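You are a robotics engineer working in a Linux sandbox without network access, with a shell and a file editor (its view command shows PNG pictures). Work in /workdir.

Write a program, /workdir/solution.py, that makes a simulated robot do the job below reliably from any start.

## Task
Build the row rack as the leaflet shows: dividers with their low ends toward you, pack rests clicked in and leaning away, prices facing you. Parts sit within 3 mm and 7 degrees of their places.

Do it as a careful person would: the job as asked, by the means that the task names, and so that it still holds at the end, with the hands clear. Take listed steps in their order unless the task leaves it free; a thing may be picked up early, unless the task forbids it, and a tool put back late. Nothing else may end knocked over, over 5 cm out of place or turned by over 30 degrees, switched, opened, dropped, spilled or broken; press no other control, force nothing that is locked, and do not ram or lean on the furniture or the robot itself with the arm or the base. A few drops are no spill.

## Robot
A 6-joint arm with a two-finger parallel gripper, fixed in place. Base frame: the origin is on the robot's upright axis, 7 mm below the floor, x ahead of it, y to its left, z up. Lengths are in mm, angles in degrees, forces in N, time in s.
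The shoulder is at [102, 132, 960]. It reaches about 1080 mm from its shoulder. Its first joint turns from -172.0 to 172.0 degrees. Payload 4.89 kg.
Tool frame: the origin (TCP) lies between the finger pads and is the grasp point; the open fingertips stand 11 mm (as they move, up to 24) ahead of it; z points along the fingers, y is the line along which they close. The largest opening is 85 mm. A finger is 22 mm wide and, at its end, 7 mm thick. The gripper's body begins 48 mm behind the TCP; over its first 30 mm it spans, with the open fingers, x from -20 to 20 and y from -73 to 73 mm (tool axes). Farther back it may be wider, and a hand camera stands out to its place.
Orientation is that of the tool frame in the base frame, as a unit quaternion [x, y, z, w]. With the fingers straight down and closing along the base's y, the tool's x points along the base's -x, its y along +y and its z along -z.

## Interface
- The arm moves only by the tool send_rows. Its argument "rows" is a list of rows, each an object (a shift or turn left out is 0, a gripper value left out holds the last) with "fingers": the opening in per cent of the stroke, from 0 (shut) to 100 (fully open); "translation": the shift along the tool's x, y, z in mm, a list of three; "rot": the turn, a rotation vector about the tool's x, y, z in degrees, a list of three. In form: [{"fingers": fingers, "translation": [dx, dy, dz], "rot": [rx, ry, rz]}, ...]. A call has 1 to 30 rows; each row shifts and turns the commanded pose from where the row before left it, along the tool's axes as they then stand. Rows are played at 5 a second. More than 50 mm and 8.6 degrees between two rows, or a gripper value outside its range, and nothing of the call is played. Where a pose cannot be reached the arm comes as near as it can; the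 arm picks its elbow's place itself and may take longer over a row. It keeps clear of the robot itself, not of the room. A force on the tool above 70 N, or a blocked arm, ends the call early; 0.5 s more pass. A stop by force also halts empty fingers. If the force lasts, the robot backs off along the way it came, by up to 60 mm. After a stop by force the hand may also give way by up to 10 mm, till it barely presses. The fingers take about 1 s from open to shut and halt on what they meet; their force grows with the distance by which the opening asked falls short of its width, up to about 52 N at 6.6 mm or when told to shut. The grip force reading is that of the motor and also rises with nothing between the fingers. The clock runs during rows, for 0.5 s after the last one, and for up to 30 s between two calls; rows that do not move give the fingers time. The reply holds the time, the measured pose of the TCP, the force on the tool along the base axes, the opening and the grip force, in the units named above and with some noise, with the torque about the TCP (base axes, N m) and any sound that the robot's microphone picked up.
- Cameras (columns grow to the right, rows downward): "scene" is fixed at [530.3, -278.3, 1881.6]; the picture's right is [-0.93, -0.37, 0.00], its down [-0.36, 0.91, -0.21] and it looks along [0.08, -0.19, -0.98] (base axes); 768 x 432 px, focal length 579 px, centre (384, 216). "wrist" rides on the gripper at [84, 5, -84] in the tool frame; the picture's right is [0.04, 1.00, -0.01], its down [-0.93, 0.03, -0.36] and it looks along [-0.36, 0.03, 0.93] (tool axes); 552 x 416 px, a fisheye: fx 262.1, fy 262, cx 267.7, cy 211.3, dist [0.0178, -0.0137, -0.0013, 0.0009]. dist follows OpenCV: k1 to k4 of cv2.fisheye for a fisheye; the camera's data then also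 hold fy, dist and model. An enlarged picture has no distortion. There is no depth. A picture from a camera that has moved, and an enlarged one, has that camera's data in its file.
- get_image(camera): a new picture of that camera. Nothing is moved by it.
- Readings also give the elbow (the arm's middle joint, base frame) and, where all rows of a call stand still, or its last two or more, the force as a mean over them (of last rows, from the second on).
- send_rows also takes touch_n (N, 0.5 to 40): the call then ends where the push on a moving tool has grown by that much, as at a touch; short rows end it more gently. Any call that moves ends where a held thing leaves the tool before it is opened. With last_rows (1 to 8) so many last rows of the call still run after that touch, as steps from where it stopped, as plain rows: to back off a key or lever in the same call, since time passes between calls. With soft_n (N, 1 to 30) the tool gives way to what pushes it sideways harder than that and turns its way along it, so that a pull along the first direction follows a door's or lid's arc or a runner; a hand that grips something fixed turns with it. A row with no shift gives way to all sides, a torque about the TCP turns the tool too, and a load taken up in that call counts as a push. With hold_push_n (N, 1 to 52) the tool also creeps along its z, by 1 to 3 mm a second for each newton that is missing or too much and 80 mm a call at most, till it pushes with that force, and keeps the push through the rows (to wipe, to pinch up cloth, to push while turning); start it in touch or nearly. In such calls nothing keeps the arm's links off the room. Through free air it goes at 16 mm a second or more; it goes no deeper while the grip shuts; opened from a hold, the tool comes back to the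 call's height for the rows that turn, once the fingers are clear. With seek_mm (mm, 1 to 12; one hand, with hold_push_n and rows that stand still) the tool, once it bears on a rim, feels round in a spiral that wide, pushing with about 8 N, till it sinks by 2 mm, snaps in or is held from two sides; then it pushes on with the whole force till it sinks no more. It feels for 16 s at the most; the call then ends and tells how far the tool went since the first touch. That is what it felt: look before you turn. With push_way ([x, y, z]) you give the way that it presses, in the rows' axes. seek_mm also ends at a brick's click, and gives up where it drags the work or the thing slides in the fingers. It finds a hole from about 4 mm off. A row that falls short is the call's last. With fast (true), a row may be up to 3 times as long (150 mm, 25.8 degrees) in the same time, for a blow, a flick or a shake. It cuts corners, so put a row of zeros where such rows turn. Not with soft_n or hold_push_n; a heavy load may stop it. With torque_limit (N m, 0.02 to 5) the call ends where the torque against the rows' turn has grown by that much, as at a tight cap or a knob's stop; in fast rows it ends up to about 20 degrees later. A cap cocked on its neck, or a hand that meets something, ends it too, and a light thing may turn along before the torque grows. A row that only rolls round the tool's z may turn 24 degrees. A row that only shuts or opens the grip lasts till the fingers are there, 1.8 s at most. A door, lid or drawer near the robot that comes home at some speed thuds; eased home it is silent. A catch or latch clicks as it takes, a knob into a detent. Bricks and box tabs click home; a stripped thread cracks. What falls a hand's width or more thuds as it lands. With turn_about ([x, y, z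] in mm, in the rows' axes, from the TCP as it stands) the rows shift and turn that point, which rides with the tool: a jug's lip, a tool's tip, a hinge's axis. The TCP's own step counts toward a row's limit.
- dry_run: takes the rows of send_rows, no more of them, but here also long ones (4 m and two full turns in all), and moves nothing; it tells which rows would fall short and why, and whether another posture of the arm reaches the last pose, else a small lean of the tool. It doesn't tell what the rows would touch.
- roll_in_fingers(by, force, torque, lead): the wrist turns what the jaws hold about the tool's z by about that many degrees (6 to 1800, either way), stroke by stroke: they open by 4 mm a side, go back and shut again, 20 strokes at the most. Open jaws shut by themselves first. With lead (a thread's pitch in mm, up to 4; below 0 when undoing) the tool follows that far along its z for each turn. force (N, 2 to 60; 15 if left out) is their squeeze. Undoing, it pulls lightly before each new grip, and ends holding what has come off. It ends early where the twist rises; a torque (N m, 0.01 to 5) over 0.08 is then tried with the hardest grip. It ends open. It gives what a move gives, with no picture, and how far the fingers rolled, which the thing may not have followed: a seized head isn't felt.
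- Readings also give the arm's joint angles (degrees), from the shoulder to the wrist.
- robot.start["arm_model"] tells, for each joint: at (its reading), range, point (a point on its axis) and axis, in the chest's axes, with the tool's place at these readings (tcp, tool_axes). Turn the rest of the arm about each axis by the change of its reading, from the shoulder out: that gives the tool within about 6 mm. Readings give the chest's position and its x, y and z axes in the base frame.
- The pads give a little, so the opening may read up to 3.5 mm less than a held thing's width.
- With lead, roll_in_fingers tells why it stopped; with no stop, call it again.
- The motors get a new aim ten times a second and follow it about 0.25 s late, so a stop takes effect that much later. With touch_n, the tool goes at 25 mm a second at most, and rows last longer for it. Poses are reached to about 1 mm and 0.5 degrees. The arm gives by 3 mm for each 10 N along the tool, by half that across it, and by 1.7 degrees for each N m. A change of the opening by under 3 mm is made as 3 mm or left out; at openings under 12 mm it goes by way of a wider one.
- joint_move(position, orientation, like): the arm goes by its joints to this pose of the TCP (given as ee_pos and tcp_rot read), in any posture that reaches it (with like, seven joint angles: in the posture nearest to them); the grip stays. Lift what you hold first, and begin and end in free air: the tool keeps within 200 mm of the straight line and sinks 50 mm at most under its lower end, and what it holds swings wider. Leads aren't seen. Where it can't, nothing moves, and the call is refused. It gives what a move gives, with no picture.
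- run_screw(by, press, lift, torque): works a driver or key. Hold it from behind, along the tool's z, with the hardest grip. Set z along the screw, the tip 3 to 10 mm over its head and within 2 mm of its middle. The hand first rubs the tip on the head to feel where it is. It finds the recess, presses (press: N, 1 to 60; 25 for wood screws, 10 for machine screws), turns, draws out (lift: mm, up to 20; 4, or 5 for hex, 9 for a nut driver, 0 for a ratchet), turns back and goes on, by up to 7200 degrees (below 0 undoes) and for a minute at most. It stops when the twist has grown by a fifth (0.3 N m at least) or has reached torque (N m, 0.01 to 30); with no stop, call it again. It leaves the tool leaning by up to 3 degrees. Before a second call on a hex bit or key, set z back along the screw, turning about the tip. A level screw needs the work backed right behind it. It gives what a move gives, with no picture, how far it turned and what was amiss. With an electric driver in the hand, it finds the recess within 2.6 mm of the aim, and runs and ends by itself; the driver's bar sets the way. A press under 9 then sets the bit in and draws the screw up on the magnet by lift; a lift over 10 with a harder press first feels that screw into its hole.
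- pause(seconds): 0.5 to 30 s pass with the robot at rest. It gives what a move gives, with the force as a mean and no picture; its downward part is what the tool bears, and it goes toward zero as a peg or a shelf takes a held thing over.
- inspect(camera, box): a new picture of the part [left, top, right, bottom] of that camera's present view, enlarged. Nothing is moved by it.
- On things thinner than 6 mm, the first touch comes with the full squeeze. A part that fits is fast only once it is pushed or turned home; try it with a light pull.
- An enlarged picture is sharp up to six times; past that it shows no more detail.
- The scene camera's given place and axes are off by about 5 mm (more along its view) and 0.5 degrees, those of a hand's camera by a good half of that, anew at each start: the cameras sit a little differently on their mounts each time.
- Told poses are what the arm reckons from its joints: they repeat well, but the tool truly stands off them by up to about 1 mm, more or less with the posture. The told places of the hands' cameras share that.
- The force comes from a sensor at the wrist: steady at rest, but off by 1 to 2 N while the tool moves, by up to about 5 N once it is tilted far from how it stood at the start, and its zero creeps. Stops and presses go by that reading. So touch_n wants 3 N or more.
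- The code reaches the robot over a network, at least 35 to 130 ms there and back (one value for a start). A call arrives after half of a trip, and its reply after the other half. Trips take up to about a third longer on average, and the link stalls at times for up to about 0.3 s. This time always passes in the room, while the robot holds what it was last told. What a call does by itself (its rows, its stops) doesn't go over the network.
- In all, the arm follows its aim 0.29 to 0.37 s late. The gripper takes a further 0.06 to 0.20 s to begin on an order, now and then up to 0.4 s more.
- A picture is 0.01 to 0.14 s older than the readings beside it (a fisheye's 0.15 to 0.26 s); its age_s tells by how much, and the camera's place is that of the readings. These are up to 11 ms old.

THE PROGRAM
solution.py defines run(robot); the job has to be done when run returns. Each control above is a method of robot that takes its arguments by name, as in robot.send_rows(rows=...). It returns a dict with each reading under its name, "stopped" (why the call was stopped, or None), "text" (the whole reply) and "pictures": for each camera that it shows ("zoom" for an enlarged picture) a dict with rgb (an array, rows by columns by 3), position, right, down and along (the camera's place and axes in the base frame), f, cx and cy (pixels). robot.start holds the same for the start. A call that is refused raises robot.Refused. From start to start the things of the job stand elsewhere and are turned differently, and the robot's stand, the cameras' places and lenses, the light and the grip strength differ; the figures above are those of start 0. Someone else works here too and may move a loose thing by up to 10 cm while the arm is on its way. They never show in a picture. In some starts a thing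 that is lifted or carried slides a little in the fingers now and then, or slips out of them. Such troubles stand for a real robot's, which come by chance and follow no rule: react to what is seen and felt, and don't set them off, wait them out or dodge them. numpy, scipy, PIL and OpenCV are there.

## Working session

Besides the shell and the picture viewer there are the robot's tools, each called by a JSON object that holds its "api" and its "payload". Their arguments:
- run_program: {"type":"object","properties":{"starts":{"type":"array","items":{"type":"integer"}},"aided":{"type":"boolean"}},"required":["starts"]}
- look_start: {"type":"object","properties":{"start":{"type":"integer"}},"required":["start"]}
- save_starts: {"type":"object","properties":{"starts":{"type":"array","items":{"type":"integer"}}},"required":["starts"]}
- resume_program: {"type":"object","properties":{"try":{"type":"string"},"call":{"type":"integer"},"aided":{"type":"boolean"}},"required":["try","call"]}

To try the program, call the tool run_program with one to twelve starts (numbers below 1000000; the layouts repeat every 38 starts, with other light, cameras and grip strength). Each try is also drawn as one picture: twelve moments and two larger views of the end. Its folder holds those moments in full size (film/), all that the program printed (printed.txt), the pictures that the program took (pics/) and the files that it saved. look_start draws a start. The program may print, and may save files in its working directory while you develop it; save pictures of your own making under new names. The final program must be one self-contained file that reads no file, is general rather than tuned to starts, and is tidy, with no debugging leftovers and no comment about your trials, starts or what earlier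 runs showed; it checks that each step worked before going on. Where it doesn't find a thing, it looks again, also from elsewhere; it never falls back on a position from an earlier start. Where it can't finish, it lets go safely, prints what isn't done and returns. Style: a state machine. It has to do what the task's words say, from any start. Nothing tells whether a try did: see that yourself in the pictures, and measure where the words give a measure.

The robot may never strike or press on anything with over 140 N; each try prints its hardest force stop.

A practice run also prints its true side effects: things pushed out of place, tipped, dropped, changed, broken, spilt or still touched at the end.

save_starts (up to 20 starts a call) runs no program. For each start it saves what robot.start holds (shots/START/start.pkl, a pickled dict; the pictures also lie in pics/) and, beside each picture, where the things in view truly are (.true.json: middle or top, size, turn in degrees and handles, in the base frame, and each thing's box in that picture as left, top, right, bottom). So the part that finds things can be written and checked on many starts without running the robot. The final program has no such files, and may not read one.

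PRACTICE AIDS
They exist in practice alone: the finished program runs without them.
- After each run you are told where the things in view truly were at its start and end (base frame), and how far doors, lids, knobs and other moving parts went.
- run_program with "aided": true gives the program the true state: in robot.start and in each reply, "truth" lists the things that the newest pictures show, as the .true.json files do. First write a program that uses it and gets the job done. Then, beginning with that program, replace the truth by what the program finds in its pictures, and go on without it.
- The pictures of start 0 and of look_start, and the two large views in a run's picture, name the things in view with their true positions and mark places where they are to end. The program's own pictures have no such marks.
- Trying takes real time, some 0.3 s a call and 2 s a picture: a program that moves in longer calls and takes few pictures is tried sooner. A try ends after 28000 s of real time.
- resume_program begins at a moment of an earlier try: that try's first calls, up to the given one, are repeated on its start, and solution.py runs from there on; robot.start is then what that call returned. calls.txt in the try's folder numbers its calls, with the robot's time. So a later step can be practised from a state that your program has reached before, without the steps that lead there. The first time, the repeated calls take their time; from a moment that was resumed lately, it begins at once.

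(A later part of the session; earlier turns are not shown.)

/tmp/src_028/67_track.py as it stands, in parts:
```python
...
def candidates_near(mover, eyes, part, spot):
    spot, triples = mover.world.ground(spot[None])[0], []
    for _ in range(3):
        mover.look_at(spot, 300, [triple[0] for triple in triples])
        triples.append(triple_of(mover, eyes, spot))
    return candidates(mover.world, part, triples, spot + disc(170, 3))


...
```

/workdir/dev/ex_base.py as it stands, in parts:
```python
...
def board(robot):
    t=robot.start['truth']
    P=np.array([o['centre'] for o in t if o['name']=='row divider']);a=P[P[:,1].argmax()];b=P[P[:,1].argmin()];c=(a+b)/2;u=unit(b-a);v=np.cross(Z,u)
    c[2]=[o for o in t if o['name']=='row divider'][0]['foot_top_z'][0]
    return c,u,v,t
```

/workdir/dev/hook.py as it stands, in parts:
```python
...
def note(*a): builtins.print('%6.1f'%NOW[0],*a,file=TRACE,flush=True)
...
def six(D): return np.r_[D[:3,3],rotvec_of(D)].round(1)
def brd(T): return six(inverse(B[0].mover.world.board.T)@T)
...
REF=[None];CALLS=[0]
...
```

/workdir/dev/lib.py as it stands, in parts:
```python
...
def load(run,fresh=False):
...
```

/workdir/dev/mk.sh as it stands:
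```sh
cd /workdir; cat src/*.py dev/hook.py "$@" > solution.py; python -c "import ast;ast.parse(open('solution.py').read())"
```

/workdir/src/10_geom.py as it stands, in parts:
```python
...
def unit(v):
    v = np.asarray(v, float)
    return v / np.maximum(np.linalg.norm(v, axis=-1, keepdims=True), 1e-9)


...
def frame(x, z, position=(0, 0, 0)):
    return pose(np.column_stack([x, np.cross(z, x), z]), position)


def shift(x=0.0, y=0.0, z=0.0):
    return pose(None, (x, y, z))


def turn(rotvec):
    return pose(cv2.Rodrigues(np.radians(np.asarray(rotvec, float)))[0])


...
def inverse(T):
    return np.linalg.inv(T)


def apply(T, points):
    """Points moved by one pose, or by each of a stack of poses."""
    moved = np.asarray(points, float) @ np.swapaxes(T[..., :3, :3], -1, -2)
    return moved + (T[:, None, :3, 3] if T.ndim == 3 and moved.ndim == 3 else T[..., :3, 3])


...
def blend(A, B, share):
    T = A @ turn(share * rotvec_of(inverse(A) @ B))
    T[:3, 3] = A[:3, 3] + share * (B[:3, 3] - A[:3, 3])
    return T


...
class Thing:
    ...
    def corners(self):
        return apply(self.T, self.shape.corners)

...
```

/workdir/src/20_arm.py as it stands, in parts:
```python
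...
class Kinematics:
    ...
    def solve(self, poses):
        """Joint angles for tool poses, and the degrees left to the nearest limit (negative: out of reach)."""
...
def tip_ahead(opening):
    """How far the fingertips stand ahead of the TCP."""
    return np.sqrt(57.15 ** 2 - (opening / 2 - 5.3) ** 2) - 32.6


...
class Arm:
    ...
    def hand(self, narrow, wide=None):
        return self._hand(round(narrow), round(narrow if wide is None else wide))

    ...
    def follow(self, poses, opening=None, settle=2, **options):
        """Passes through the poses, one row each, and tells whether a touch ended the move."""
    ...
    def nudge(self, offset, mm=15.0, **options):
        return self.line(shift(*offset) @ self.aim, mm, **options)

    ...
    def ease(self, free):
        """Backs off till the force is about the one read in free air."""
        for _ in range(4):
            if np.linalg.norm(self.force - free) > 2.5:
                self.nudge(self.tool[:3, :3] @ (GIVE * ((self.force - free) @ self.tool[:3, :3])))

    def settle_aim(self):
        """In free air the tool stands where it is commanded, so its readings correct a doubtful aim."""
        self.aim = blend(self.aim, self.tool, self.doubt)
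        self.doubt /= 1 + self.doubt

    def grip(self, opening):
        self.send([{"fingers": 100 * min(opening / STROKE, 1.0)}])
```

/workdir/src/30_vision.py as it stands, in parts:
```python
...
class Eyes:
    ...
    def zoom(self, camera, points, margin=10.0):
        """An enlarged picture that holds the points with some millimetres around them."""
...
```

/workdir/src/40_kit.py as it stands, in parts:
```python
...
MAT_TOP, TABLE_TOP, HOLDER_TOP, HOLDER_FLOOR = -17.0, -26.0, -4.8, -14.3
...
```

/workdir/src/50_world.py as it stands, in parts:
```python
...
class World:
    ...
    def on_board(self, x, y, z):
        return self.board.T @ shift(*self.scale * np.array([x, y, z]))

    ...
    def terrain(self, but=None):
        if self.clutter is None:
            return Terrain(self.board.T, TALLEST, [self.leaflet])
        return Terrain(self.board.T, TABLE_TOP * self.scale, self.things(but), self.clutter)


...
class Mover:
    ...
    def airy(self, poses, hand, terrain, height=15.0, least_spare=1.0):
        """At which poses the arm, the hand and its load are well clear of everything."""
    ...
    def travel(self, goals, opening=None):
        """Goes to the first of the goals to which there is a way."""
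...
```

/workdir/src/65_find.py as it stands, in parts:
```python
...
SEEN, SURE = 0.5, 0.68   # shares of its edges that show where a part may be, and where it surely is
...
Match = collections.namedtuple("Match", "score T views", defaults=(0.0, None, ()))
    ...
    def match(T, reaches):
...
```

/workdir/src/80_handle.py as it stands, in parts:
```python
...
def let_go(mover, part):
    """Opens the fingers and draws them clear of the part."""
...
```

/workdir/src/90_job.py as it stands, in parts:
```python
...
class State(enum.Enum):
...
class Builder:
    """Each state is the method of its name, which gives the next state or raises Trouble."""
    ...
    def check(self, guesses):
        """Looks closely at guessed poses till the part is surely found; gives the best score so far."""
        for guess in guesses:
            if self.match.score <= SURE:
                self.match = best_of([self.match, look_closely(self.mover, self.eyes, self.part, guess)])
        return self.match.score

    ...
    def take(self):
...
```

View /tmp/m.png

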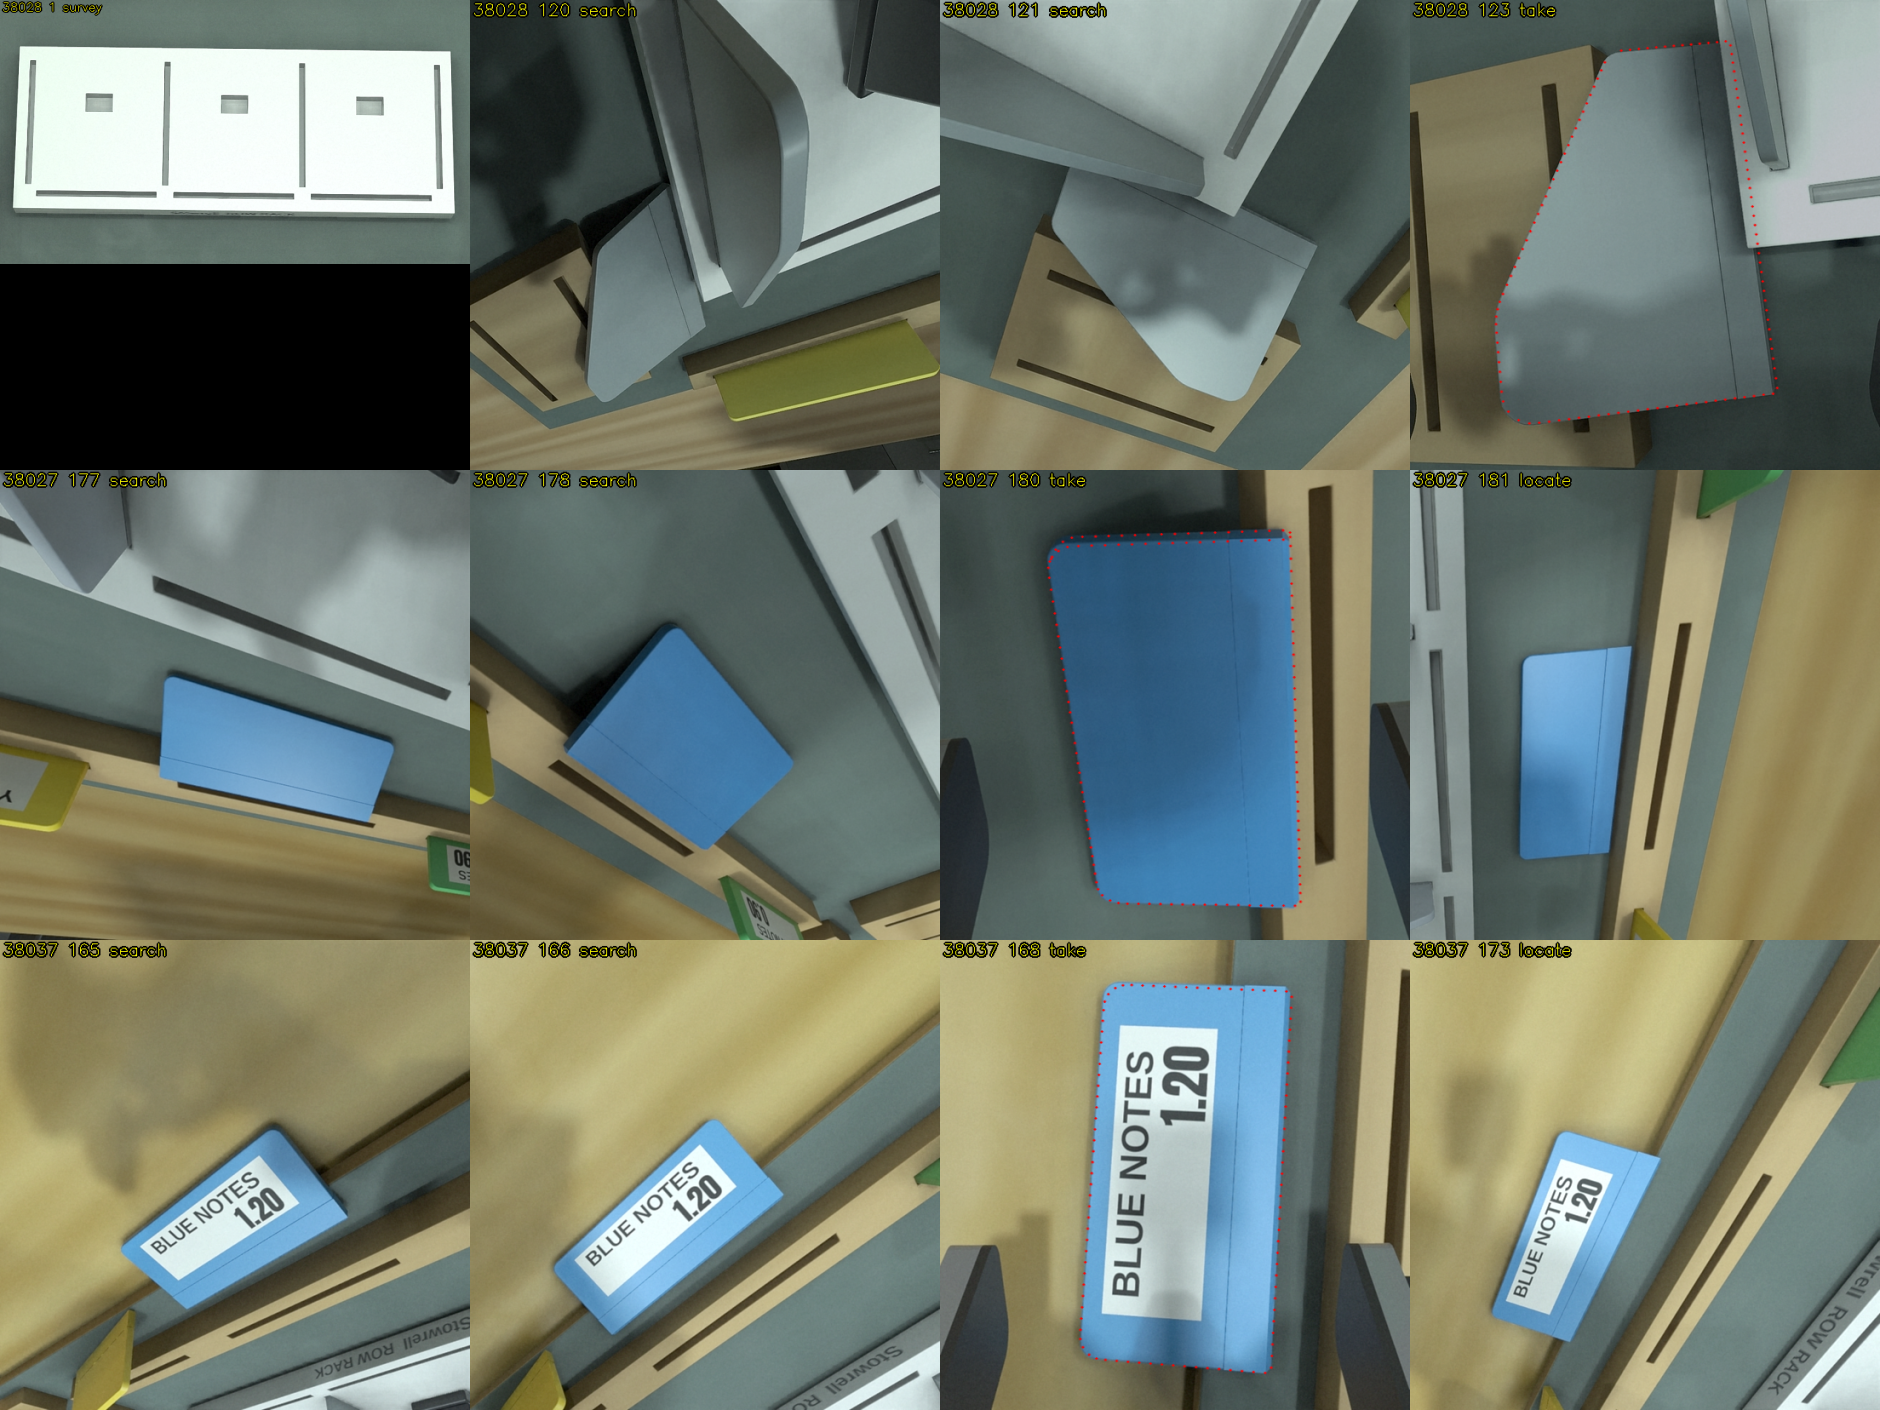

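```bash
cd /workdir; for r in runs/02[89]* runs/030*; do n=$(grep -c "held thing left" $r/trace.txt); [ $n -gt 0 ] && echo $r $n $(grep -c took $r/trace.txt); done; grep -n "host True" runs/030_start38028/trace.txt | awk '{print}' | cut -c1-140 | head -30
```

```text
runs/028_start38002 2 18
runs/028_start38009 1 15
runs/028_start38021 2 17
runs/029_start38011 1 17
runs/029_start38016 1 12
runs/029_start38020 2 5
runs/030_start38026 1 16
runs/030_start38027 4 16
runs/030_start38036 2 25
runs/030_start38037 3 17
32: 139.9   host True [39] [0.92 0.92 0.55] [-0.2 -0.4  0.   0.   0.   0. ]
55: 193.7   host True [43] [0.92 0.92 0.54] [-0.1 -0.   0.  -0.   0.  -0. ]
82: 258.8   host True [48, 47, 49] [0.97 0.97 0.6 ] [ 0.2  0.2 -0.   0.  -0.  -0. ]
92: 277.6   host True [51] [0.97 0.97 0.29] [-0.4  0.2  0.  -0.   0.  -0. ]
112: 320.3   host True [53, 54, 55] [0.97 0.97 0.43] [ 2.4 -1.9  0.  -0.   0.   0.3]
145: 394.6   host True [65] [0.98 0.98 0.5 ] [-0.5  0.3 -0.  -0.   0.  -0.1]
157: 412.4   host True [69, 67, 68] [0.99 0.53 0.99] [ 0.3 -0.2 -0.  -0.   0.   0.1]
167: 436.7   host True [71] [0.93 0.93 0.93] [-0.   0.7 -0.   0.   0.  -0. ]
187: 469.4   host True [75, 76, 77] [0.94 0.94 0.51] [ 0.2 -0.5 -0.2  0.  -0.  -0. ]
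220: 543.8   host True [87] [0.97 0.97 0.25] [-0.5 -0.2  0.   0.   0.  -0.1]
232: 560.4   host True [91, 89, 90] [0.99 0.99 0.51] [ 0.4 -0.3  0.1  0.  -0.   0.1]
242: 580.8   host True [93] [0.96 0.96 0.69] [ 0.2  0.1 -0.1  0.  -0.  -0.1]
263: 614.9   host True [97, 98, 99] [0.99 0.99 0.98] [ 0.1 -0.1 -0.   0.  -0.   0. ]
277: 650.5   host True [104] [0.96 0.96 0.48] [ 0.4 -0.6  0.   0.   0.   0.1]
288: 668.4   host True [107, 106, 105] [0.97 0.97 0.61] [ 0.4  0.3  0.  -0.   0.  -0. ]
471:1110.3   host True [178] [0.11 0.91 0.61] [14.3  5.3 -0.  -0.   0.   1.3]
482:1127.8   host True [181, 180, 179] [0.94 0.94 0.62] [ 0.2 -0.1 -0.1  0.   0.  -0.1]
496:1162.8   host True [186] [0.98 0.98 0.25] [-0.1 -0.1  0.  -0.  -0.   0.1]
507:1180.3   host True [189, 188, 187] [0.98 0.98 0.7 ] [ 0.1 -0.2 -0.1  0.   0.  -0.1]
542:1244.7   host True [201] [0.7  0.93 0.52] [4.5 1.  0.  0.  0.  0.4]
554:1261.0   host True [203, 204, 202] [0.96 0.96 0.57] [ 0.3 -0.4  0.1 -0.   0.  -0.3]
569:1284.5   host True [209] [0.95 0.95 0.29] [-0.4  0.5 -0.  -0.  -0.   0.3]
581:1300.6   host True [211, 212, 210] [0.98 0.98 0.3 ] [ 0.3 -0.1  0.1 -0.  -0.  -0. ]
596:1323.1   host True [217] [0.93 0.93 0.93] [-0.2  0.2 -0.  -0.   0.   0.1]
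608:1339.6   host True [219, 220, 218] [0.92 0.9  0.24] [ 0.4  0.2 -0.   0.  -0.  -0.3]
624:1369.3   host True [227, 228, 229] [0.88 0.88 0.47] [ 0.  -0.6  0.   0.  -0.   0.2]
```

```bash
cd /workdir && cat > dev/ex7.py <<'E'

def experiment(self):
    arm,mover,eyes,w=self.arm,self.mover,self.eyes,self.world
    def find(guess=None):
        self.match=Match()
        if guess is None or self.check([guess])<SURE:
            part.T=None;self.check(candidates_near(mover,eyes,part,arm.tool[:3,3] if guess is None else guess[:3,3]))
        part.T=self.match.T;note('AT',brd(shift(*part.middle-part.T[:3,3])@part.T))
    def flat_tool(swing,along,tipz):
        T=part.T;y=unit(T[:3,2]*(1,1,0));best=None
        for s in (1,-1):
          for e in ((1,-1) if part.kind.name=='fence' else (1,)):
            z=unit(-Z*np.cos(np.radians(swing))-e*T[:3,0]*np.sin(np.radians(swing)))
            x=np.cross(s*y,z);low=x*np.sign(-x[2]) if swing else 0*x
            tip=apply(T,part.shape.middle+X*along*e)+Z*tipz-low*10
            t=frame(x,z,tip)@shift(z=-tip_ahead(H))
            q,sp=arm.kinematics.solve(t[None]);c=min(sp[0],10)+mover.airy((shift(z=40)@t)[None],arm.hand(85),w.terrain())[0]*50
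            if best is None or c>best[0]: best=c,t
        return best[1]
    for part in (w.parts[7],w.parts[3]):
        self.part=part;find(part.T);H=np.ptp(part.shape.corners[:,2]);self.take()
        spot=w.on_board(60 if part is w.parts[7] else 220,-290,TABLE_TOP)
        goals=[spot@shift(z=25)@turn(Z*(yaw+(0 if part is w.parts[7] else 0)))@turn(X*20)@inverse(mover.load.T) for yaw in (0,180)]
        mover.travel(goals);arm.nudge(-30*Z,4,touch_n=4);let_go(mover,part);find()
        for opening,force,d,yaw in ((0,5,(20,0,0),0),(0,10,(0,20,0),0),(40,8,(-20,-10,0),30)):
            T=part.T;y=unit(T[:3,0]*(1,1,0));c=apply(T,part.shape.points.mean(0))
            tools=[frame(np.cross(s*y,-Z),-Z,c+Z*(2+tip_ahead(opening))) for s in (1,-1)]
            mover.travel([shift(z=20)@t for t in tools],opening+.01);REF[0]=shift(z=-20)@arm.aim
            note('DRAG',opening,force,d,yaw);free=arm.force
            arm.nudge(-28*Z,4,touch_n=4)
            M=shift(*c+w.board.T[:3,:3]@d)@turn(Z*yaw)@shift(*-c)
            arm.follow([blend(arm.aim,M@arm.aim,t) for t in np.linspace(0,1,9)],hold_push_n=force)
            arm.nudge(40*Z);arm.settle_aim();find(M@T);note('OFF',six(inverse(M@T)@part.T))
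        for swing in (0,20,35,50):
            tool=flat_tool(swing,28,-1.2)
            try: mover.travel([shift(z=30)@tool],H+10)
            except Trouble: note('no way',swing);continue
            REF[0]=tool;note('PINCH',swing);free=arm.force
            arm.nudge(-38*Z,4,touch_n=5);arm.ease(free);arm.grip(H-8)
            ok=arm.opening>H-4;eyes.zoom('wrist',part.corners);held=inverse(arm.tool)@part.T
            arm.nudge(25*Z);eyes.zoom('wrist',apply(arm.tool@held,part.shape.corners));eyes.zoom('scene',apply(arm.tool@held,part.shape.corners))
            if ok:
                try:
                    arm.nudge(30*Z,40);arm.nudge(-30*Z,40)
                    arm.nudge(-30*Z,4,touch_n=4)
                except Dropped: note('dropped')
            arm.grip(H+10);arm.nudge(40*Z);arm.settle_aim();find(part.T)
    return State.DONE
Builder.choose=experiment
E
sh dev/mk.sh dev/ex7.py
```

```text
(no output)
```

{"api": "run_program", "payload": {"starts": [38010,38032]}}

```text
start 38010: the program ran to its end; ended at 615 s after 464 calls; force stops 0; side effects: none; picture: runs/031_start38010/film.png
truly, at the start (base frame, mm): row divider middle [691.0, -380.0, 785.0], turned 124.0 degrees; row divider middle [651.0, -406.0, 785.0], turned -56.0 degrees; row divider middle [302.0, -641.0, 785.0], turned 124.0 degrees; row divider middle [262.0, -668.0, 785.0], turned 124.0 degrees; price fence middle [332.0, -523.0, 771.0], turned -146.0 degrees; price fence middle [530.0, -390.0, 771.0], turned 34.0 degrees; price fence middle [415.0, -449.0, 768.0], turned 34.0 degrees; pack rest middle [801.0, -427.0, 745.0], turned -132.0 degrees; pack rest middle [309.0, -794.0, 753.0], turned 75.0 degrees; pack rest middle [209.0, -691.0, 749.0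], turned 72.0 degrees
truly, at the end (base frame, mm): row divider middle [153.0, -442.0, 740.0], turned -108.0 degrees; row divider middle [651.0, -406.0, 785.0], turned -56.0 degrees; row divider middle [262.0, -668.0, 785.0], turned 124.0 degrees; price fence middle [302.0, -370.0, 740.0], turned -121.0 degrees; price fence middle [530.0, -390.0, 771.0], turned 34.0 degrees; price fence middle [415.0, -449.0, 768.0], turned 34.0 degrees; pack rest middle [801.0, -427.0, 745.0], turned -132.0 degrees; pack rest middle [309.0, -794.0, 753.0], turned 75.0 degrees; pack rest middle [209.0, -691.0, 749.0], turned 72.0 degrees; row rack parts board middle [493.0, -548.0, 750.0], turned -146.0 degrees; row rack base middle [511.0, -575.0, 755.0], turned -146.0 degrees; yellow t-shirt middle [181.0, -895.0, 775.0], its own corners (two of the hem, then the upper outer ends) [[143.0, -820.0, 739.0], [208.0, -885.0, 739.0], [107.0, -965.0, 739.0], [211.0, -805.0, 739.0]], the middle of its top edge [173.0, -1006.0, 745.0], 17% lying open

start 38032: the program ran to its end; ended at 622 s after 466 calls; force stops 0; side effects: none; picture: runs/031_start38032/film.png
truly, at the start (base frame, mm): row divider middle [797.0, -60.0, 779.0], turned 141.0 degrees; row divider middle [768.0, -96.0, 779.0], turned 141.0 degrees; row divider middle [512.0, -414.0, 779.0], turned 141.0 degrees; row divider middle [483.0, -450.0, 779.0], turned 141.0 degrees; price fence middle [579.0, -205.0, 766.0], turned 51.0 degrees; price fence middle [506.0, -296.0, 766.0], turned 51.0 degrees; price fence middle [652.0, -115.0, 766.0], turned 51.0 degrees; pack rest middle [931.0, -78.0, 740.0], turned -115.0 degrees; pack rest middle [536.0, -510.0, 748.0], turned -36.0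 degrees; pack rest middle [339.0, -326.0, 740.0], turned -96.0 degrees
truly, at the end (base frame, mm): row divider middle [317.0, -251.0, 735.0], turned -116.0 degrees; row divider middle [768.0, -96.0, 779.0], turned 141.0 degrees; row divider middle [512.0, -414.0, 779.0], turned 141.0 degrees; row divider middle [483.0, -450.0, 779.0], turned 141.0 degrees; price fence middle [430.0, -164.0, 735.0], turned 78.0 degrees; price fence middle [506.0, -296.0, 766.0], turned 51.0 degrees; price fence middle [652.0, -115.0, 766.0], turned 51.0 degrees; pack rest middle [931.0, -78.0, 740.0], turned -115.0 degrees; pack rest middle [536.0, -510.0, 748.0], turned -36.0 degrees; pack rest middle [348.0, -336.0, 740.0], turned -83.0 degrees; row rack parts board middle [662.0, -272.0, 745.0], turned -129.0 degrees; row rack base middle [687.0, -293.0, 750.0], turned -129.0 degrees
```

```bash
cd /workdir && sed -n '/ AT /,$p' runs/031_start38010/trace.txt | grep -v match | cut -c8-110 | sed 's/  */ /g; s/stopped in row/stop/; s/the force on.*//' | head -120; grep -E "AT|OFF|PINCH|DRAG|#[0-9]+ 1  " runs/031_start38032/trace.txt | cut -c8-110 | sed 's/  */ /g'
```

```text
AT [ 120.3 -143. 7.2 -0.2 -0. 0. ]
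TAKE 7 real 115
 plan grip 12 w 4 cost 0 tilt 0 -> home [-101. -52. -10.] tilt 0 0.6s
 still True 38 0.89
 #102 13 {'touch_n': 6} [-0.2 -0.4 0.4] F [0.2 0.1 0.3] o 15.6 
 #103 1 [-0.2 -0.1 0.4] F [ 0.8 -0.6 0.2] o 3.7 
 #104 4 {'touch_n': 15} [-0.6 -0.2 17.8] F [ 0. -0.1 -0.4] o 3.7 
 took [ 0.2 0. 0.4 0. -0. 0. ]
 #107 10 {'touch_n': 4} F [-0.1 0.2 0.2] o 3.7 stop 9: 
AT [ 58.9 -303.1 -24.5 -87.6 1.1 -0.5]
DRAG 0 5 (20, 0, 0) 0
 #149 9 {'touch_n': 4} [-0.4 -0.5 -0. ] F [ 0.7 -0.2 0.2] o 0.0 stop 8: 
 #150 11 {'hold_push_n': 5} [19.7 0.5 -0.5] F [0.3 1.2 5.4] o 0.0 
 #151 5 [19.9 0.5 38. ] F [ 0.2 0.2 -0.1] o 0.0 
AT [ 78.6 -301.1 -23.5 -87.4 0.6 -0.7]
OFF [-0.3 -0.8 2.1 0.2 -0.2 -0.4]
DRAG 0 10 (0, 20, 0) 0
 #163 10 {'touch_n': 4} [-0.2 0.1 -1.3] F [0. 1. 2.2] o 0.0 stop 8: 
 #164 11 {'hold_push_n': 10} [ 0.5 19.8 -1.6] F [-1.2 3. 10.4] o 0.0 
 #165 5 [ 0.5 19.7 34.4] F [ 0. 0.4 -0.2] o 0.0 
AT [ 79.1 -281.1 -23.4 -87. 0.6 -0.8]
OFF [ 0.5 0. 0. 0.3 0.1 -0. ]
DRAG 40 8 (-20, -10, 0) 30
 #177 9 {'touch_n': 4} [ 0. -0. -0.9] F [ 0.4 -0.3 0. ] o 40.5 stop 8: 
 #178 11 {'hold_push_n': 8} [-19.3 -8.8 -1.4] F [-0.7 -1.1 7.1] o 40.8 
 #179 5 [-20.7 -10. 34.8] F [ 0.1 0.2 -0. ] o 40.5 
AT [ 62.2 -288.1 -23.3 -85. -19.7 21. ]
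OFF [2.4 0. 1.3 0.4 2.9 0. ]
PINCH 0
 #191 12 {'touch_n': 5} [ 0.1 -0.2 -3.4] F [0.4 0. 0.8] o 54.1 stop 11: 
 #192 1 [ 0.1 -0. -1.8] F [-0.6 1.2 4.4] o 43.9 
 #194 4 [ 0.2 -0.2 20.8] F [ 0.1 0.2 -0.4] o 43.9 
 #197 3 [-0.3 -0.1 51.5] F [0.2 0.5 0. ] o 43.9 
 #198 3 [ 0. 0. 21.5] F [ 0.4 -0.3 -0.4] o 43.9 
 #199 10 {'touch_n': 4} [ 0.4 0.5 -1.4] F [0.1 0.1 1.1] o 43.9 stop 9: 
 #200 1 [ 0.3 0.6 -1.4] F [0.1 0.2 0.4] o 54.1 
 #201 5 [ 0.1 -0. 38.2] F [ 0.1 0.1 -0.2] o 54.1 
AT [ 62.4 -287.3 -24.8 -88. -20.5 20. ]
PINCH 20
 #213 12 {'touch_n': 5} [-0.3 -0.1 -1.8] F [0.1 0.3 2.6] o 54.1 stop 11: 
 #214 1 [ 0.4 0.1 -0.1] F [0.3 0.7 5.7] o 43.9 
 #216 4 [ 0.2 0.1 22.7] F [0.5 0.3 0.3] o 43.9 
 #219 3 [ 0.1 -0.2 52.9] F [0.2 0.6 0.6] o 43.9 
 #220 3 [-0.1 -0. 23.1] F [ 0.4 -0. 0. ] o 43.9 
 #221 10 {'touch_n': 4} [ 0.1 -0.1 0.1] F [ 0.4 -0.3 2. ] o 43.9 stop 9: 
 #222 1 [ 0.1 -0.1 0.1] F [ 0.4 -0.1 1.2] o 53.7 
 #223 5 [ 0.2 -0.2 39.6] F [0.2 0.3 0.4] o 53.7 
AT [ 62.3 -287.8 -24.8 -87.6 -20.4 20.1]
PINCH 35
 #235 12 {'touch_n': 5} [ 0.8 0.5 -1.3] F [ 0.4 -0.3 1.7] o 54.4 stop 11: 
 #236 1 [1. 0.8 0.2] F [-0.6 0. 6.4] o 43.9 
 #238 4 [ 0.5 0.5 23.9] F [0.4 0.2 1.2] o 43.9 
 #241 3 [ 0.7 0.6 53.6] F [0.2 0.4 1.2] o 43.9 
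 #242 3 [ 0.6 0.6 23.6] F [ 0.1 -0.4 0.6] o 43.9 
 #243 10 {'touch_n': 4} [1.1 0.6 0.3] F [0.1 0. 1.9] o 43.9 stop 9: 
 #244 1 [1.1 0.6 0.3] F [0.2 0.1 1.5] o 53.7 
 #245 5 [ 0.8 0.7 40.3] F [0.1 0.4 1.4] o 53.7 
AT [ 61.5 -287.5 -24.6 -90.2 -20.8 19.6]
PINCH 50
 #257 12 {'touch_n': 5} [-0.1 0.2 -0.7] F [-0.3 -0.2 2.8] o 54.4 stop 10: 
 #258 1 [0.2 0.3 0.5] F [-1.2 -0.1 5.4] o 43.9 
 #260 4 [-0.1 0.2 24.3] F [-0.2 0.1 1.9] o 43.9 
 #263 3 [-0.2 0.1 54.1] F [-0.1 0.6 2.1] o 43.9 
 #264 3 [-0.2 0.1 23.9] F [ 0. -0.1 1.5] o 43.9 
 #265 10 {'touch_n': 4} [0. 0. 0.5] F [-0.4 0. 3. ] o 43.9 stop 9: 
 #266 1 [0. 0. 0.5] F [-0.4 -0. 2.4] o 53.7 
 #267 5 [-0. 0. 40.5] F [0. 0.3 2.2] o 53.7 
AT [ 60.8 -287.4 -24.2 -90.8 -20.4 19.4]
AT [-257.7 -63.1 21.3 -0.1 0.1 -90. ]
TAKE 3 real 328
 plan grip 15 w 4 cost 0 tilt 0 -> home [-152. 3. -10.] tilt 0 0.7s
 still True 87 0.87
 #290 13 {'touch_n': 6} [0.1 0.2 0.6] F [0.3 0.4 0.2] o 16.3 
 #291 1 [0.2 0.1 0.6] F [0.2 0.5 0.2] o 3.7 
 #292 4 {'touch_n': 15} [ 0. 0.1 18.8] F [ 0.3 0.5 -0.2] o 3.7 
 took [-0.1 0. 0.6 0. -0.1 0. ]
 #296 10 {'touch_n': 4} F [0. 0.6 0.5] o 3.7 stop 9: 
AT [ 223.3 -316.9 -24. 90.9 6.5 6.9]
DRAG 0 5 (20, 0, 0) 0
 #337 10 {'touch_n': 4} [-0.1 -0.4 -0.8] F [0.5 0.4 1.3] o 0.0 stop 8: 
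 #338 11 {'hold_push_n': 5} [20.1 -0.3 -0.9] F [0.8 0.8 5.5] o 0.0 
 #339 5 [20.1 -0.5 37.4] F [0.3 0.4 0. ] o 0.0 
AT [ 242.6 -316.8 -23.9 91.1 6. 7.4]
OFF [-0.7 0.2 -0.2 0.2 -0. 0.6]
DRAG 0 10 (0, 20, 0) 0
 #351 10 {'touch_n': 4} [-0.2 0.2 -0.8] F [-0.1 0.4 0.4] o 0.0 stop 8: 
 #352 11 {'hold_push_n': 10} [ 0.8 20.4 -1.2] F [-2. 2.6 10.6] o 0.0 
 #353 5 [ 0.4 20.6 35.5] F [0.1 0.2 0. ] o 0.0 
AT [ 243.5 -296.6 -23.6 90.5 6.5 6.7]
OFF [ 1. -0.1 -0. -0.6 -0.1 -0.8]
DRAG 40 8 (-20, -10, 0) 30
 #365 9 {'touch_n': 4} [ 0.3 0.5 -0.9] F [0.4 0.1 1.4] o 40.5 stop 7: 
 #366 11 {'hold_push_n': 8} [-19.3 -9.2 -1.2] F [-0.7 -0.3 7.8] o 40.8 
 #367 5 [-20.4 -9.6 35.4] F [0.1 0.3 0.1] o 40.5 
AT [ 227.5 -307.9 -24. 87. 29.5 29.2]
OFF [ 1.9 -0.5 0.4 -0.1 -1. -0.2]
PINCH 0
 #379 12 {'touch_n': 5} [ 0.2 0.1 -4.2] F [0.3 0.8 1.9] o 81.3 stop 11: 
 #380 1 [ 0.4 0.7 -0.9] F [0.6 1.4 9.2] o 71.7 
 #382 4 [ 0.4 -0.3 20.5] F [ 0.2 0.6 -0.1] o 71.7 
 #385 3 [ 0.3 -0.2 50.7] F [ 0.3 0.6 -0. ] o 71.7 
 #386 3 [ 0.3 -0.1 20.5] F [ 0.1 0.1 -0.6] o 71.7 
 #387 10 {'touch_n': 4} [ 0.9 0.3 -0.5] F [0.6 0.2 1. ] o 71.7 stop 8: 
 #388 1 [ 0.8 0.2 -0.6] F [0.5 0.3 0.5] o 81.6 
 #389 5 [ 0.2 0.1 39.5] F [ 0.3 0.5 -0.2] o 81.6 
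AT [ 227.3 -308. -23.9 85.5 29. 29.1]
PINCH 20
 #401 12 {'touch_n': 5} [ 0.5 0.3 -4.1] F [0.5 0. 1.7] o 81.3 stop 11: 
 #402 1 [ 1. 0.9 -0.5] F [-0. 0.1 7.5] o 71.7 
 #404 4 [ 0.4 0.5 20.7] F [0.3 0.3 0.5] o 71.7 
 #407 3 [ 0.2 0.4 51.1] F [0.4 0.7 0.7] o 71.7 
 #408 3 [ 0.2 0.3 21.3] F [0.4 0. 0. ] o 71.7 
 #409 10 {'touch_n': 4} [ 0.3 0.3 -0.3] F [0.3 0.1 1.4] o 71.7 stop 8: 
 #410 1 [ 0.3 0.3 -0.4] F [0.2 0.5 1. ] o 81.6 
 #411 5 [ 0.3 0.5 39.7] F [0.5 0.7 0.7] o 81.6 
AT [ 226.4 -308.1 -23.8 85.6 29. 29.2]
PINCH 35
 #423 12 {'touch_n': 5} [ 0.2 0.2 -3.2] F [ 0.1 -0.1 2.4] o 81.6 stop 11: 
 #424 1 [ 1.4 0.8 -0.3] F [-0.3 -0.5 9.3] o 71.7 
 #426 4 [-0.2 -0. 21.8] F [0.5 0.3 1.3] o 71.7 
AT [ 0.3 -138.7 7.4 1. -0. 0. ]
 #103 1 [ 0.7 -0.8 0.3] F [-0.2 -0.2 0.1] o 3.6 
AT [ 58.7 -295.7 -24. -0.5 -124.2 -130.2]
DRAG 0 5 (20, 0, 0) 0
AT [ 77.1 -293.8 -23.7 0.2 127.5 126.6]
OFF [ 1.7 1.3 2. 3.1 -0.1 -0.3]
DRAG 0 10 (0, 20, 0) 0
AT [ 77.6 -273.3 -24. -0.1 128.4 125.5]
OFF [-0.5 0. 0.6 0.9 0. -0.2]
DRAG 40 8 (-20, -10, 0) 30
AT [ 59.9 -281.5 -23.6 27.8 -115.2 -110.1]
OFF [-1.2 1. 0.6 1.3 -2.9 0.2]
PINCH 0
 #191 1 [-0. 0.2 -1. ] F [-0.3 0.7 4.9] o 42.8 
 #199 1 [ 0. 0.5 -0.9] F [-0.1 -0.3 -0.6] o 52.4 
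AT [ 60.1 -281.1 -24.1 27.1 -113.4 -112.1]
PINCH 20
 #214 1 [-0.9 -0.4 -0.2] F [-0.5 0.3 1.1] o 42.3 
 #222 1 [-1. 0. -0.2] F [-0.8 0.5 -0.1] o 52.4 
AT [ 60.1 -280.8 -23.9 27.2 -114.4 -111.5]
PINCH 35
 #236 1 [-0.6 0.1 -0.2] F [-1.3 0.9 2.4] o 42.3 
 #244 1 [ 0. 0.1 -0.2] F [-0.8 0.7 -1.1] o 52.4 
AT [ 60.5 -280.9 -23.4 25.9 -109.7 -115.2]
PINCH 50
 #258 1 [-0.9 -0.6 -0.6] F [-1.4 1.8 2. ] o 42.3 
 #266 1 [-0.2 -0.5 -0.5] F [-1. 1.2 -0.9] o 52.4 
AT [ 61.4 -281. -23.3 26.4 -109.5 -114.9]
AT [-249.9 -60.8 20.7 0.1 -0.1 -89.9]
 #290 1 [0.4 0.1 1. ] F [0.5 0.2 0.2] o 3.6 
AT [ 201.6 -317.8 -23.7 88.4 -10.8 -11.9]
DRAG 0 5 (20, 0, 0) 0
AT [ 220. -317.9 -23.7 89.6 -11.9 -11.2]
OFF [-1.5 0.8 0.5 1.4 -0.2 1. ]
DRAG 0 10 (0, 20, 0) 0
AT [ 220.6 -302.3 -23.5 89.4 -12. -11.7]
OFF [ 2. 0.1 4.1 -0.3 -0.4 -0.2]
DRAG 40 8 (-20, -10, 0) 30
AT [ 203.1 -313.7 -22.8 91.4 10.9 10.6]
OFF [ 2. 1.8 -1.2 1.9 -1.2 -0.2]
PINCH 0
 #381 1 [-0.2 0.2 -1.9] F [0. 0.4 4.8] o 69.7 
 #389 1 [-0.2 0.1 -1.9] F [ 0. -0.4 -0.8] o 79.2 
AT [ 202.8 -313.9 -23.7 90. 10.9 10.5]
PINCH 20
 #403 1 [ 1.1 0. -0.6] F [-1.1 -0.5 8.6] o 69.7 
 #411 1 [ 0.6 -0.6 -0.5] F [ 0.4 -0.9 0.2] o 79.2 
AT [ 201.9 -314.3 -23.4 87.8 10.9 10. ]
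PINCH 35
 #425 1 [ 0.8 0.3 -0.3] F [-0.8 -0.1 7.6] o 69.7 
 #433 1 [-0.2 0.4 -0.4] F [1. 0.3 0.9] o 79.2 
AT [ 200.7 -314. -23.9 88.4 10.8 9.9]
PINCH 50
 #448 1 [0.2 0.3 0.5] F [-0.3 0.7 5.2] o 69.7 
 #456 1 [-0.4 0.2 0.6] F [1.4 1. 0.5] o 79.2 
AT [ 199.4 -313.8 -23.8 88.3 10.2 10.2]
```

```bash
cd /workdir && for s in 26 31 33 34; do echo == $s; awk '/plan grip|RETHINK/{buf=""} {buf=buf"\n"$0} /did not go in/{print buf; n=4} n>0&&/load/{print; n-=2}' runs/030_start380$s/trace.txt | grep -v -E "still|PUT [0-9]|^$" | cut -c8-120 | sed 's/  */ /g; s/stopped in row/stop/; s/the force on.*//' | head -38; done
```

```text
== 26
 plan grip 14 w 4 cost 0 tilt 0 -> home [151. 3. -10.] tilt 0 1.2s
 #447 12 {'touch_n': 6} [-0.2 0. 0.3] F [ 0.4 -0.1 0.2] o 16.0 
 #448 1 [-0.1 0.1 0.2] F [ 0.3 -0.3 0.2] o 3.5 
 #449 4 {'touch_n': 15} [-0.3 -0.3 18.2] F [ 0.5 -0.2 -0.8] o 3.5 
 took [0.1 0. 0.2 0. 0. 0. ]
 host True [118] [0.94 0.14 0.56] [ 0.8 0.5 0. 0. -0. -0. ]
 #454 3 [ 0.3 -0.2 32.3] F [ 0.4 -0.1 0.2] o 3.5 
 #455 5 {'touch_n': 8} [ 0.2 -0.3 14.8] F [ 0.6 -0.2 0. ] o 3.5 
 #456 10 {'touch_n': 6} [ 0.1 -0.1 10. ] F [ 0.9 -0.1 1.3] o 3.5 stop 5: 
 #457 2 {'touch_n': 8} [-0.5 -1.6 13.3] F [ 0.2 -0.7 -0.4] o 3.5 
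 #458 10 {'touch_n': 6} [-0.4 -1.4 13.3] F [ 1. -0.7 0.7] o 3.5 stop 3: 
 lower False [-1.1 0.5 13.4 0.1 -0.3 0.1]
 #459 6 [-0.4 -1.7 53.3] F [ 0.6 -0.1 -0.3] o 3.5 
!! PUT: the divider did not go in
 load 0.91 119 in tool [-2.6 -0.1 2.5 0.1 -3.1 0. ]
 load 0.81 120 in tool [-1.9 0.1 2.4 0.1 -3.1 0.2]
RETHINK 4 real 990
 load 0.91 119 in tool [-2.6 -0.1 2.5 0.1 -3.1 0. ]
 load 0.81 120 in tool [-1.9 0.1 2.4 0.1 -3.1 0.2]
 host True [121] [0.97 0.97 0.97] [-0.1 -0.5 0. 0. -0. 0. ]
 #467 3 [ 1. 0.5 32.1] F [0.3 0. 0.2] o 3.5 
 #468 5 {'touch_n': 8} [ 0.1 0.2 13.9] F [0.9 0.4 0. ] o 3.5 
 #469 10 {'touch_n': 6} [ 0.2 0.5 12.4] F [1.1 0. 0.7] o 3.5 stop 4: 
 #470 1 {'touch_n': 8} [ 0.6 -1.1 12.7] F [0.9 0.1 0.1] o 3.5 
 #471 10 {'touch_n': 6} [ 0.6 -0.6 12.1] F [0.6 0.1 0.6] o 3.5 stop 4: 
 #472 1 {'touch_n': 8} [-0.2 0.2 14.1] F [-1.3 -1.5 0.1] o 3.5 
 #473 10 {'touch_n': 6} [-0.1 0.7 11.8] F [ 0.4 -0.9 0.6] o 3.5 stop 4: 
 #474 1 {'touch_n': 8} [ 0.6 0.1 13.7] F [ 1.3 0.5 -0.6] o 3.5 
 #475 10 {'touch_n': 6} [ 0.7 -0. 11.9] F [ 0.1 -0.3 0.4] o 3.5 stop 4: 
 #476 1 {'touch_n': 8} [-0.3 -0.2 13.7] F [-0.5 -2.1 -0.5] o 3.5 
 #477 10 {'touch_n': 6} [-0.7 0.2 11.9] F [ 0.5 -1. 0.6] o 3.5 stop 4: 
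 #478 1 {'touch_n': 8} [-0.4 -0.7 13.6] F [-0.8 -2. -0.9] o 3.5 
 #479 10 {'touch_n': 6} [-0.2 -0.3 12.4] F [ 0.3 -0.7 0.1] o 3.5 stop 4: 
 #480 5 {'hold_push_n': 9, 'seek_mm': 3} [-0.6 -0.2 10.9] F [-0.4 -1.2 7.5] o 4.3 
 lower False [ 0.3 0.8 11. -0.2 -0.5 2.3]
 #481 7 [-2.3 -2.2 46.1] F [ 0.7 -0.2 -0.6] o 3.5 
!! PUT: the divider did not go in
 load 0.88 122 in tool [-5.6 -0.1 2.7 0.1 -6.8 0. ]
== 31
 plan grip 100 w 33 cost 22 tilt 36 -> stop [-100. 18. -10.] tilt 61 3.6s
 #102 13 {'touch_n': 6} [-0.1 0.7 -0. ] F [ 0.7 -0.3 0.1] o 45.2 
 #103 1 [-0.2 0.7 0.2] F [ 0.6 -0.4 0.5] o 36.0 
 #104 4 {'touch_n': 15} [ 0.1 0.3 18.5] F [ 0.4 0.2 -0.8] o 36.0 
 took [ 0.5 0. 4.6 0. -0.2 0. ]
 host True [39] [0.86 0.86 0.63] [-0.9 -2.2 -0. -0. -0. -0.1]
 load 0.42 40 in tool [-5.9 0.1 9.7 0. 4.2 0. ]
 #110 3 [-0.3 0.5 32. ] F [-0.8 -0.3 -0.8] o 36.0 
 #111 5 {'touch_n': 8} [-0.4 0.4 13.8] F [ 0.1 -0.4 -1.5] o 36.0 
 #112 10 {'touch_n': 6} [-0.5 1. 7.7] F [ 1. -0.6 0.4] o 35.7 stop 5: 
 #113 5 {'hold_push_n': 9, 'seek_mm': 3} [-0.3 1.2 8.2] F [-1.6 0. 6.8] o 35.1 
 lower False [-0. -1.4 8.3 -0.1 -0.5 -1.7]
 #114 6 [ 1.1 1.7 45.2] F [-0.2 -0.1 -1.4] o 35.1 
!! PUT: the pack rest did not go in
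 load 0.54 41 in tool [-2.2 -0. 3.2 -0. 0.9 -0. ]
 load 0.32 42 in tool [-2.2 0. 3.6 -0. 0.9 -0. ]
== 33
 plan grip 33 w 33 cost 20 tilt 57 -> stop [ 228. -149. -14.] tilt 53 0.6s
 #163 13 {'touch_n': 6} [-0.1 -0.3 -0.6] F [0.1 0.1 0.3] o 45.2 
 #164 1 [-0.1 -0.3 -0.5] F [0.1 0. 0.4] o 36.0 
 #165 4 {'touch_n': 15} [-0.4 -0.1 17.7] F [ 0. 0.3 -0.9] o 36.0 
 took [ 0.6 0. 4.5 0. -0.1 0. ]
 host True [54] [0.89 0.17 0.5 ] [ 0. 1.4 -0. 0. 0. -0.1]
 load 0.48 55 in tool [-0.8 0.1 -0.7 0. -1.2 0. ]
 #171 3 [ 0.1 0.3 31.5] F [-0. 0.1 0.1] o 36.0 
 #172 5 {'touch_n': 8} [-0.1 0.1 13.2] F [0.2 0.3 0.2] o 36.0 
 #173 10 {'touch_n': 6} [ 0. -0. 8.7] F [-0.3 0.7 0.7] o 36.0 stop 5: 
 #174 2 {'touch_n': 8} [-0.1 0.1 13.7] F [-0.4 0. -0.6] o 36.0 
 #175 10 {'touch_n': 6} [-0.1 -0.2 8.5] F [0.3 0.1 0.1] o 36.0 stop 4: 
 #176 2 {'touch_n': 8} [ 0.2 0.8 13.5] F [-0.1 0.2 -0.4] o 36.0 
 #177 10 {'touch_n': 6} [0.2 0.8 8.9] F [-0.1 0.3 0.7] o 36.0 stop 5: 
 #178 2 {'touch_n': 8} [ 1.3 0.1 13.9] F [-0.2 0.1 -0.5] o 36.0 
 #179 10 {'touch_n': 6} [ 1.2 -0.4 8.3] F [-0.4 0.6 0.5] o 35.5 stop 5: 
 #180 2 {'touch_n': 8} [-1.1 0.5 13.9] F [-0.2 0.2 -0.6] o 35.5 
 #181 10 {'touch_n': 6} [-1.4 -0.2 8.6] F [-0.1 0.1 0.1] o 35.5 stop 5: 
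 #182 2 {'touch_n': 8} [-0. 0.3 13.8] F [ 0.1 0. -0.7] o 35.5 
 #183 10 {'touch_n': 6} [ 0.1 -0.3 8.4] F [-0.5 0.4 0.5] o 35.5 stop 5: 
 #184 5 {'hold_push_n': 9, 'seek_mm': 3} [ 1. -0.6 8.7] F [-1.6 0.8 7.9] o 34.9 
 lower False [ 0.1 0.2 8.9 -0.4 0.2 2.7]
 #185 6 [ 0.1 -0.5 45.4] F [ 0.1 0.3 -0.6] o 34.9 
!! PUT: the pack rest did not go in
 load 0.61 56 in tool [ 1. 0. -3.8 -0. 5.7 0. ]
 load 0.49 57 in tool [ 2.1 0.1 -4.5 -0.1 5.7 0.1]
RETHINK 1 real 419
 load 0.61 56 in tool [ 1. 0. -3.8 -0. 5.7 0. ]
 load 0.49 57 in tool [ 2.1 0.1 -4.5 -0.1 5.7 0.1]
 host True [58] [0.82 0.24 0.38] [-0.4 -0.2 -0. 0. 0. 0. ]
 load 0.62 59 in tool [ 8.2 0.1 -12.3 -0. 9.9 0.1]
 load 0.64 60 in tool [-0.9 0. 0.6 -0. 0.2 0. ]
 load 0.49 61 in tool [ 0.5 0.1 -0.6 -0. 0.2 0. ]
 #200 3 [-0.1 0. 32.2] F [0.2 0.3 0.3] o 34.3 
 #201 5 {'touch_n': 8} [-0.3 -0.3 14.7] F [ 0.2 0. -0.1] o 34.3 
 #202 10 {'touch_n': 6} [-0.2 -0.4 9.6] F [ 0.6 -0.2 0.5] o 34.3 stop 5: 
 #203 2 {'touch_n': 8} [-0.2 -0.7 13.2] F [ 0.2 -0.2 -0.8] o 34.3 
 #204 10 {'touch_n': 6} [-0.3 -1.1 10. ] F [-0.1 0.2 0.7] o 34.3 stop 5: 
== 34
 plan grip 259 w 34 cost 17 tilt 57 -> stop [ 238. -155. -15.] tilt 53 3.9s
 #189 13 {'touch_n': 6} [-0.2 1.4 0.8] F [-0.9 -1.3 0.6] o 46.4 
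 #190 1 [-0.2 1.4 0.9] F [-1. -1.4 0.8] o 36.4 
 #191 4 {'touch_n': 15} [-0.2 1.2 18.5] F [-0.9 -1.2 -0.4] o 36.4 
 took [-1.3 0. 2.1 0. -0. 0. ]
 host True [59] [0.9 0.26 0.9 ] [ 0.5 1.4 -0. 0. 0. -0.3]
 load 0.54 60 in tool [ -1.4 -0.1 -7.1 -0. -15.2 -0. ]
 load 0.77 61 in tool [ 0.6 0.1 0.4 -0.1 2. 0.1]
 load 0.53 62 in tool [ 0.1 0.1 -0.5 -0.1 2. 0.1]
 #202 3 [-0.2 0.7 32.7] F [-0.6 -0.9 3.8] o 36.4 
 #203 5 {'touch_n': 8} [-0.3 0.4 15.2] F [-0.8 -0.8 4. ] o 36.4 
 #204 11 {'touch_n': 6} [-0.3 0.3 10. ] F [-0.4 -1.2 4.8] o 36.4 stop 5: 
 #205 2 {'touch_n': 8} [ 0.6 -1. 14.2] F [-1.1 -1. 3.7] o 36.4 
 #206 11 {'touch_n': 6} [ 0. -1. 10.2] F [-0.4 -1. 5. ] o 36.4 stop 5: 
 #207 2 {'touch_n': 8} [ 0.3 1.4 14. ] F [-0.5 -0.9 3.6] o 36.4 
 #208 11 {'touch_n': 6} [ 0.4 0.5 10.1] F [-0.4 -1.1 5.2] o 36.4 stop 5: 
 #209 2 {'touch_n': 8} [ 0.5 1. 13.9] F [-0.4 -0.8 3.2] o 36.4 
 #210 11 {'touch_n': 6} [ 0.3 0.4 10. ] F [-0.3 -1.1 4.9] o 36.4 stop 5: 
 #211 2 {'touch_n': 8} [-0.7 0.8 13.7] F [-0.4 -0.9 3.6] o 36.4 
 #212 11 {'touch_n': 6} [-0.8 0.6 10.3] F [-0.5 -0.7 4.6] o 36.4 stop 4: 
 #213 1 {'touch_n': 8} [ 0.6 0.2 14.4] F [-0.6 -0.7 3.5] o 36.4 
 #214 11 {'touch_n': 6} [ 0.1 0. 10.1] F [-0.7 -1. 5. ] o 36.4 stop 5: 
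 #215 5 {'hold_push_n': 9, 'seek_mm': 3} [-1.1 -4.7 8.8] F [-0.6 -0.4 11.7] o 35.2 stop 5: it sank
 lower False [ 0.4 4.3 9. -0.4 1.2 0.6]
 #216 7 [-1.2 -4.6 48.5] F [-0.4 -0.9 3.5] o 35.2 
!! PUT: the pack rest did not go in
 load 0.95 63 in tool [-3.6 -0.1 3.8 0. -8.2 -0.1]
 load 0.69 64 in tool [-4. -0.4 3.6 0.1 -8.2 -0.2]
```

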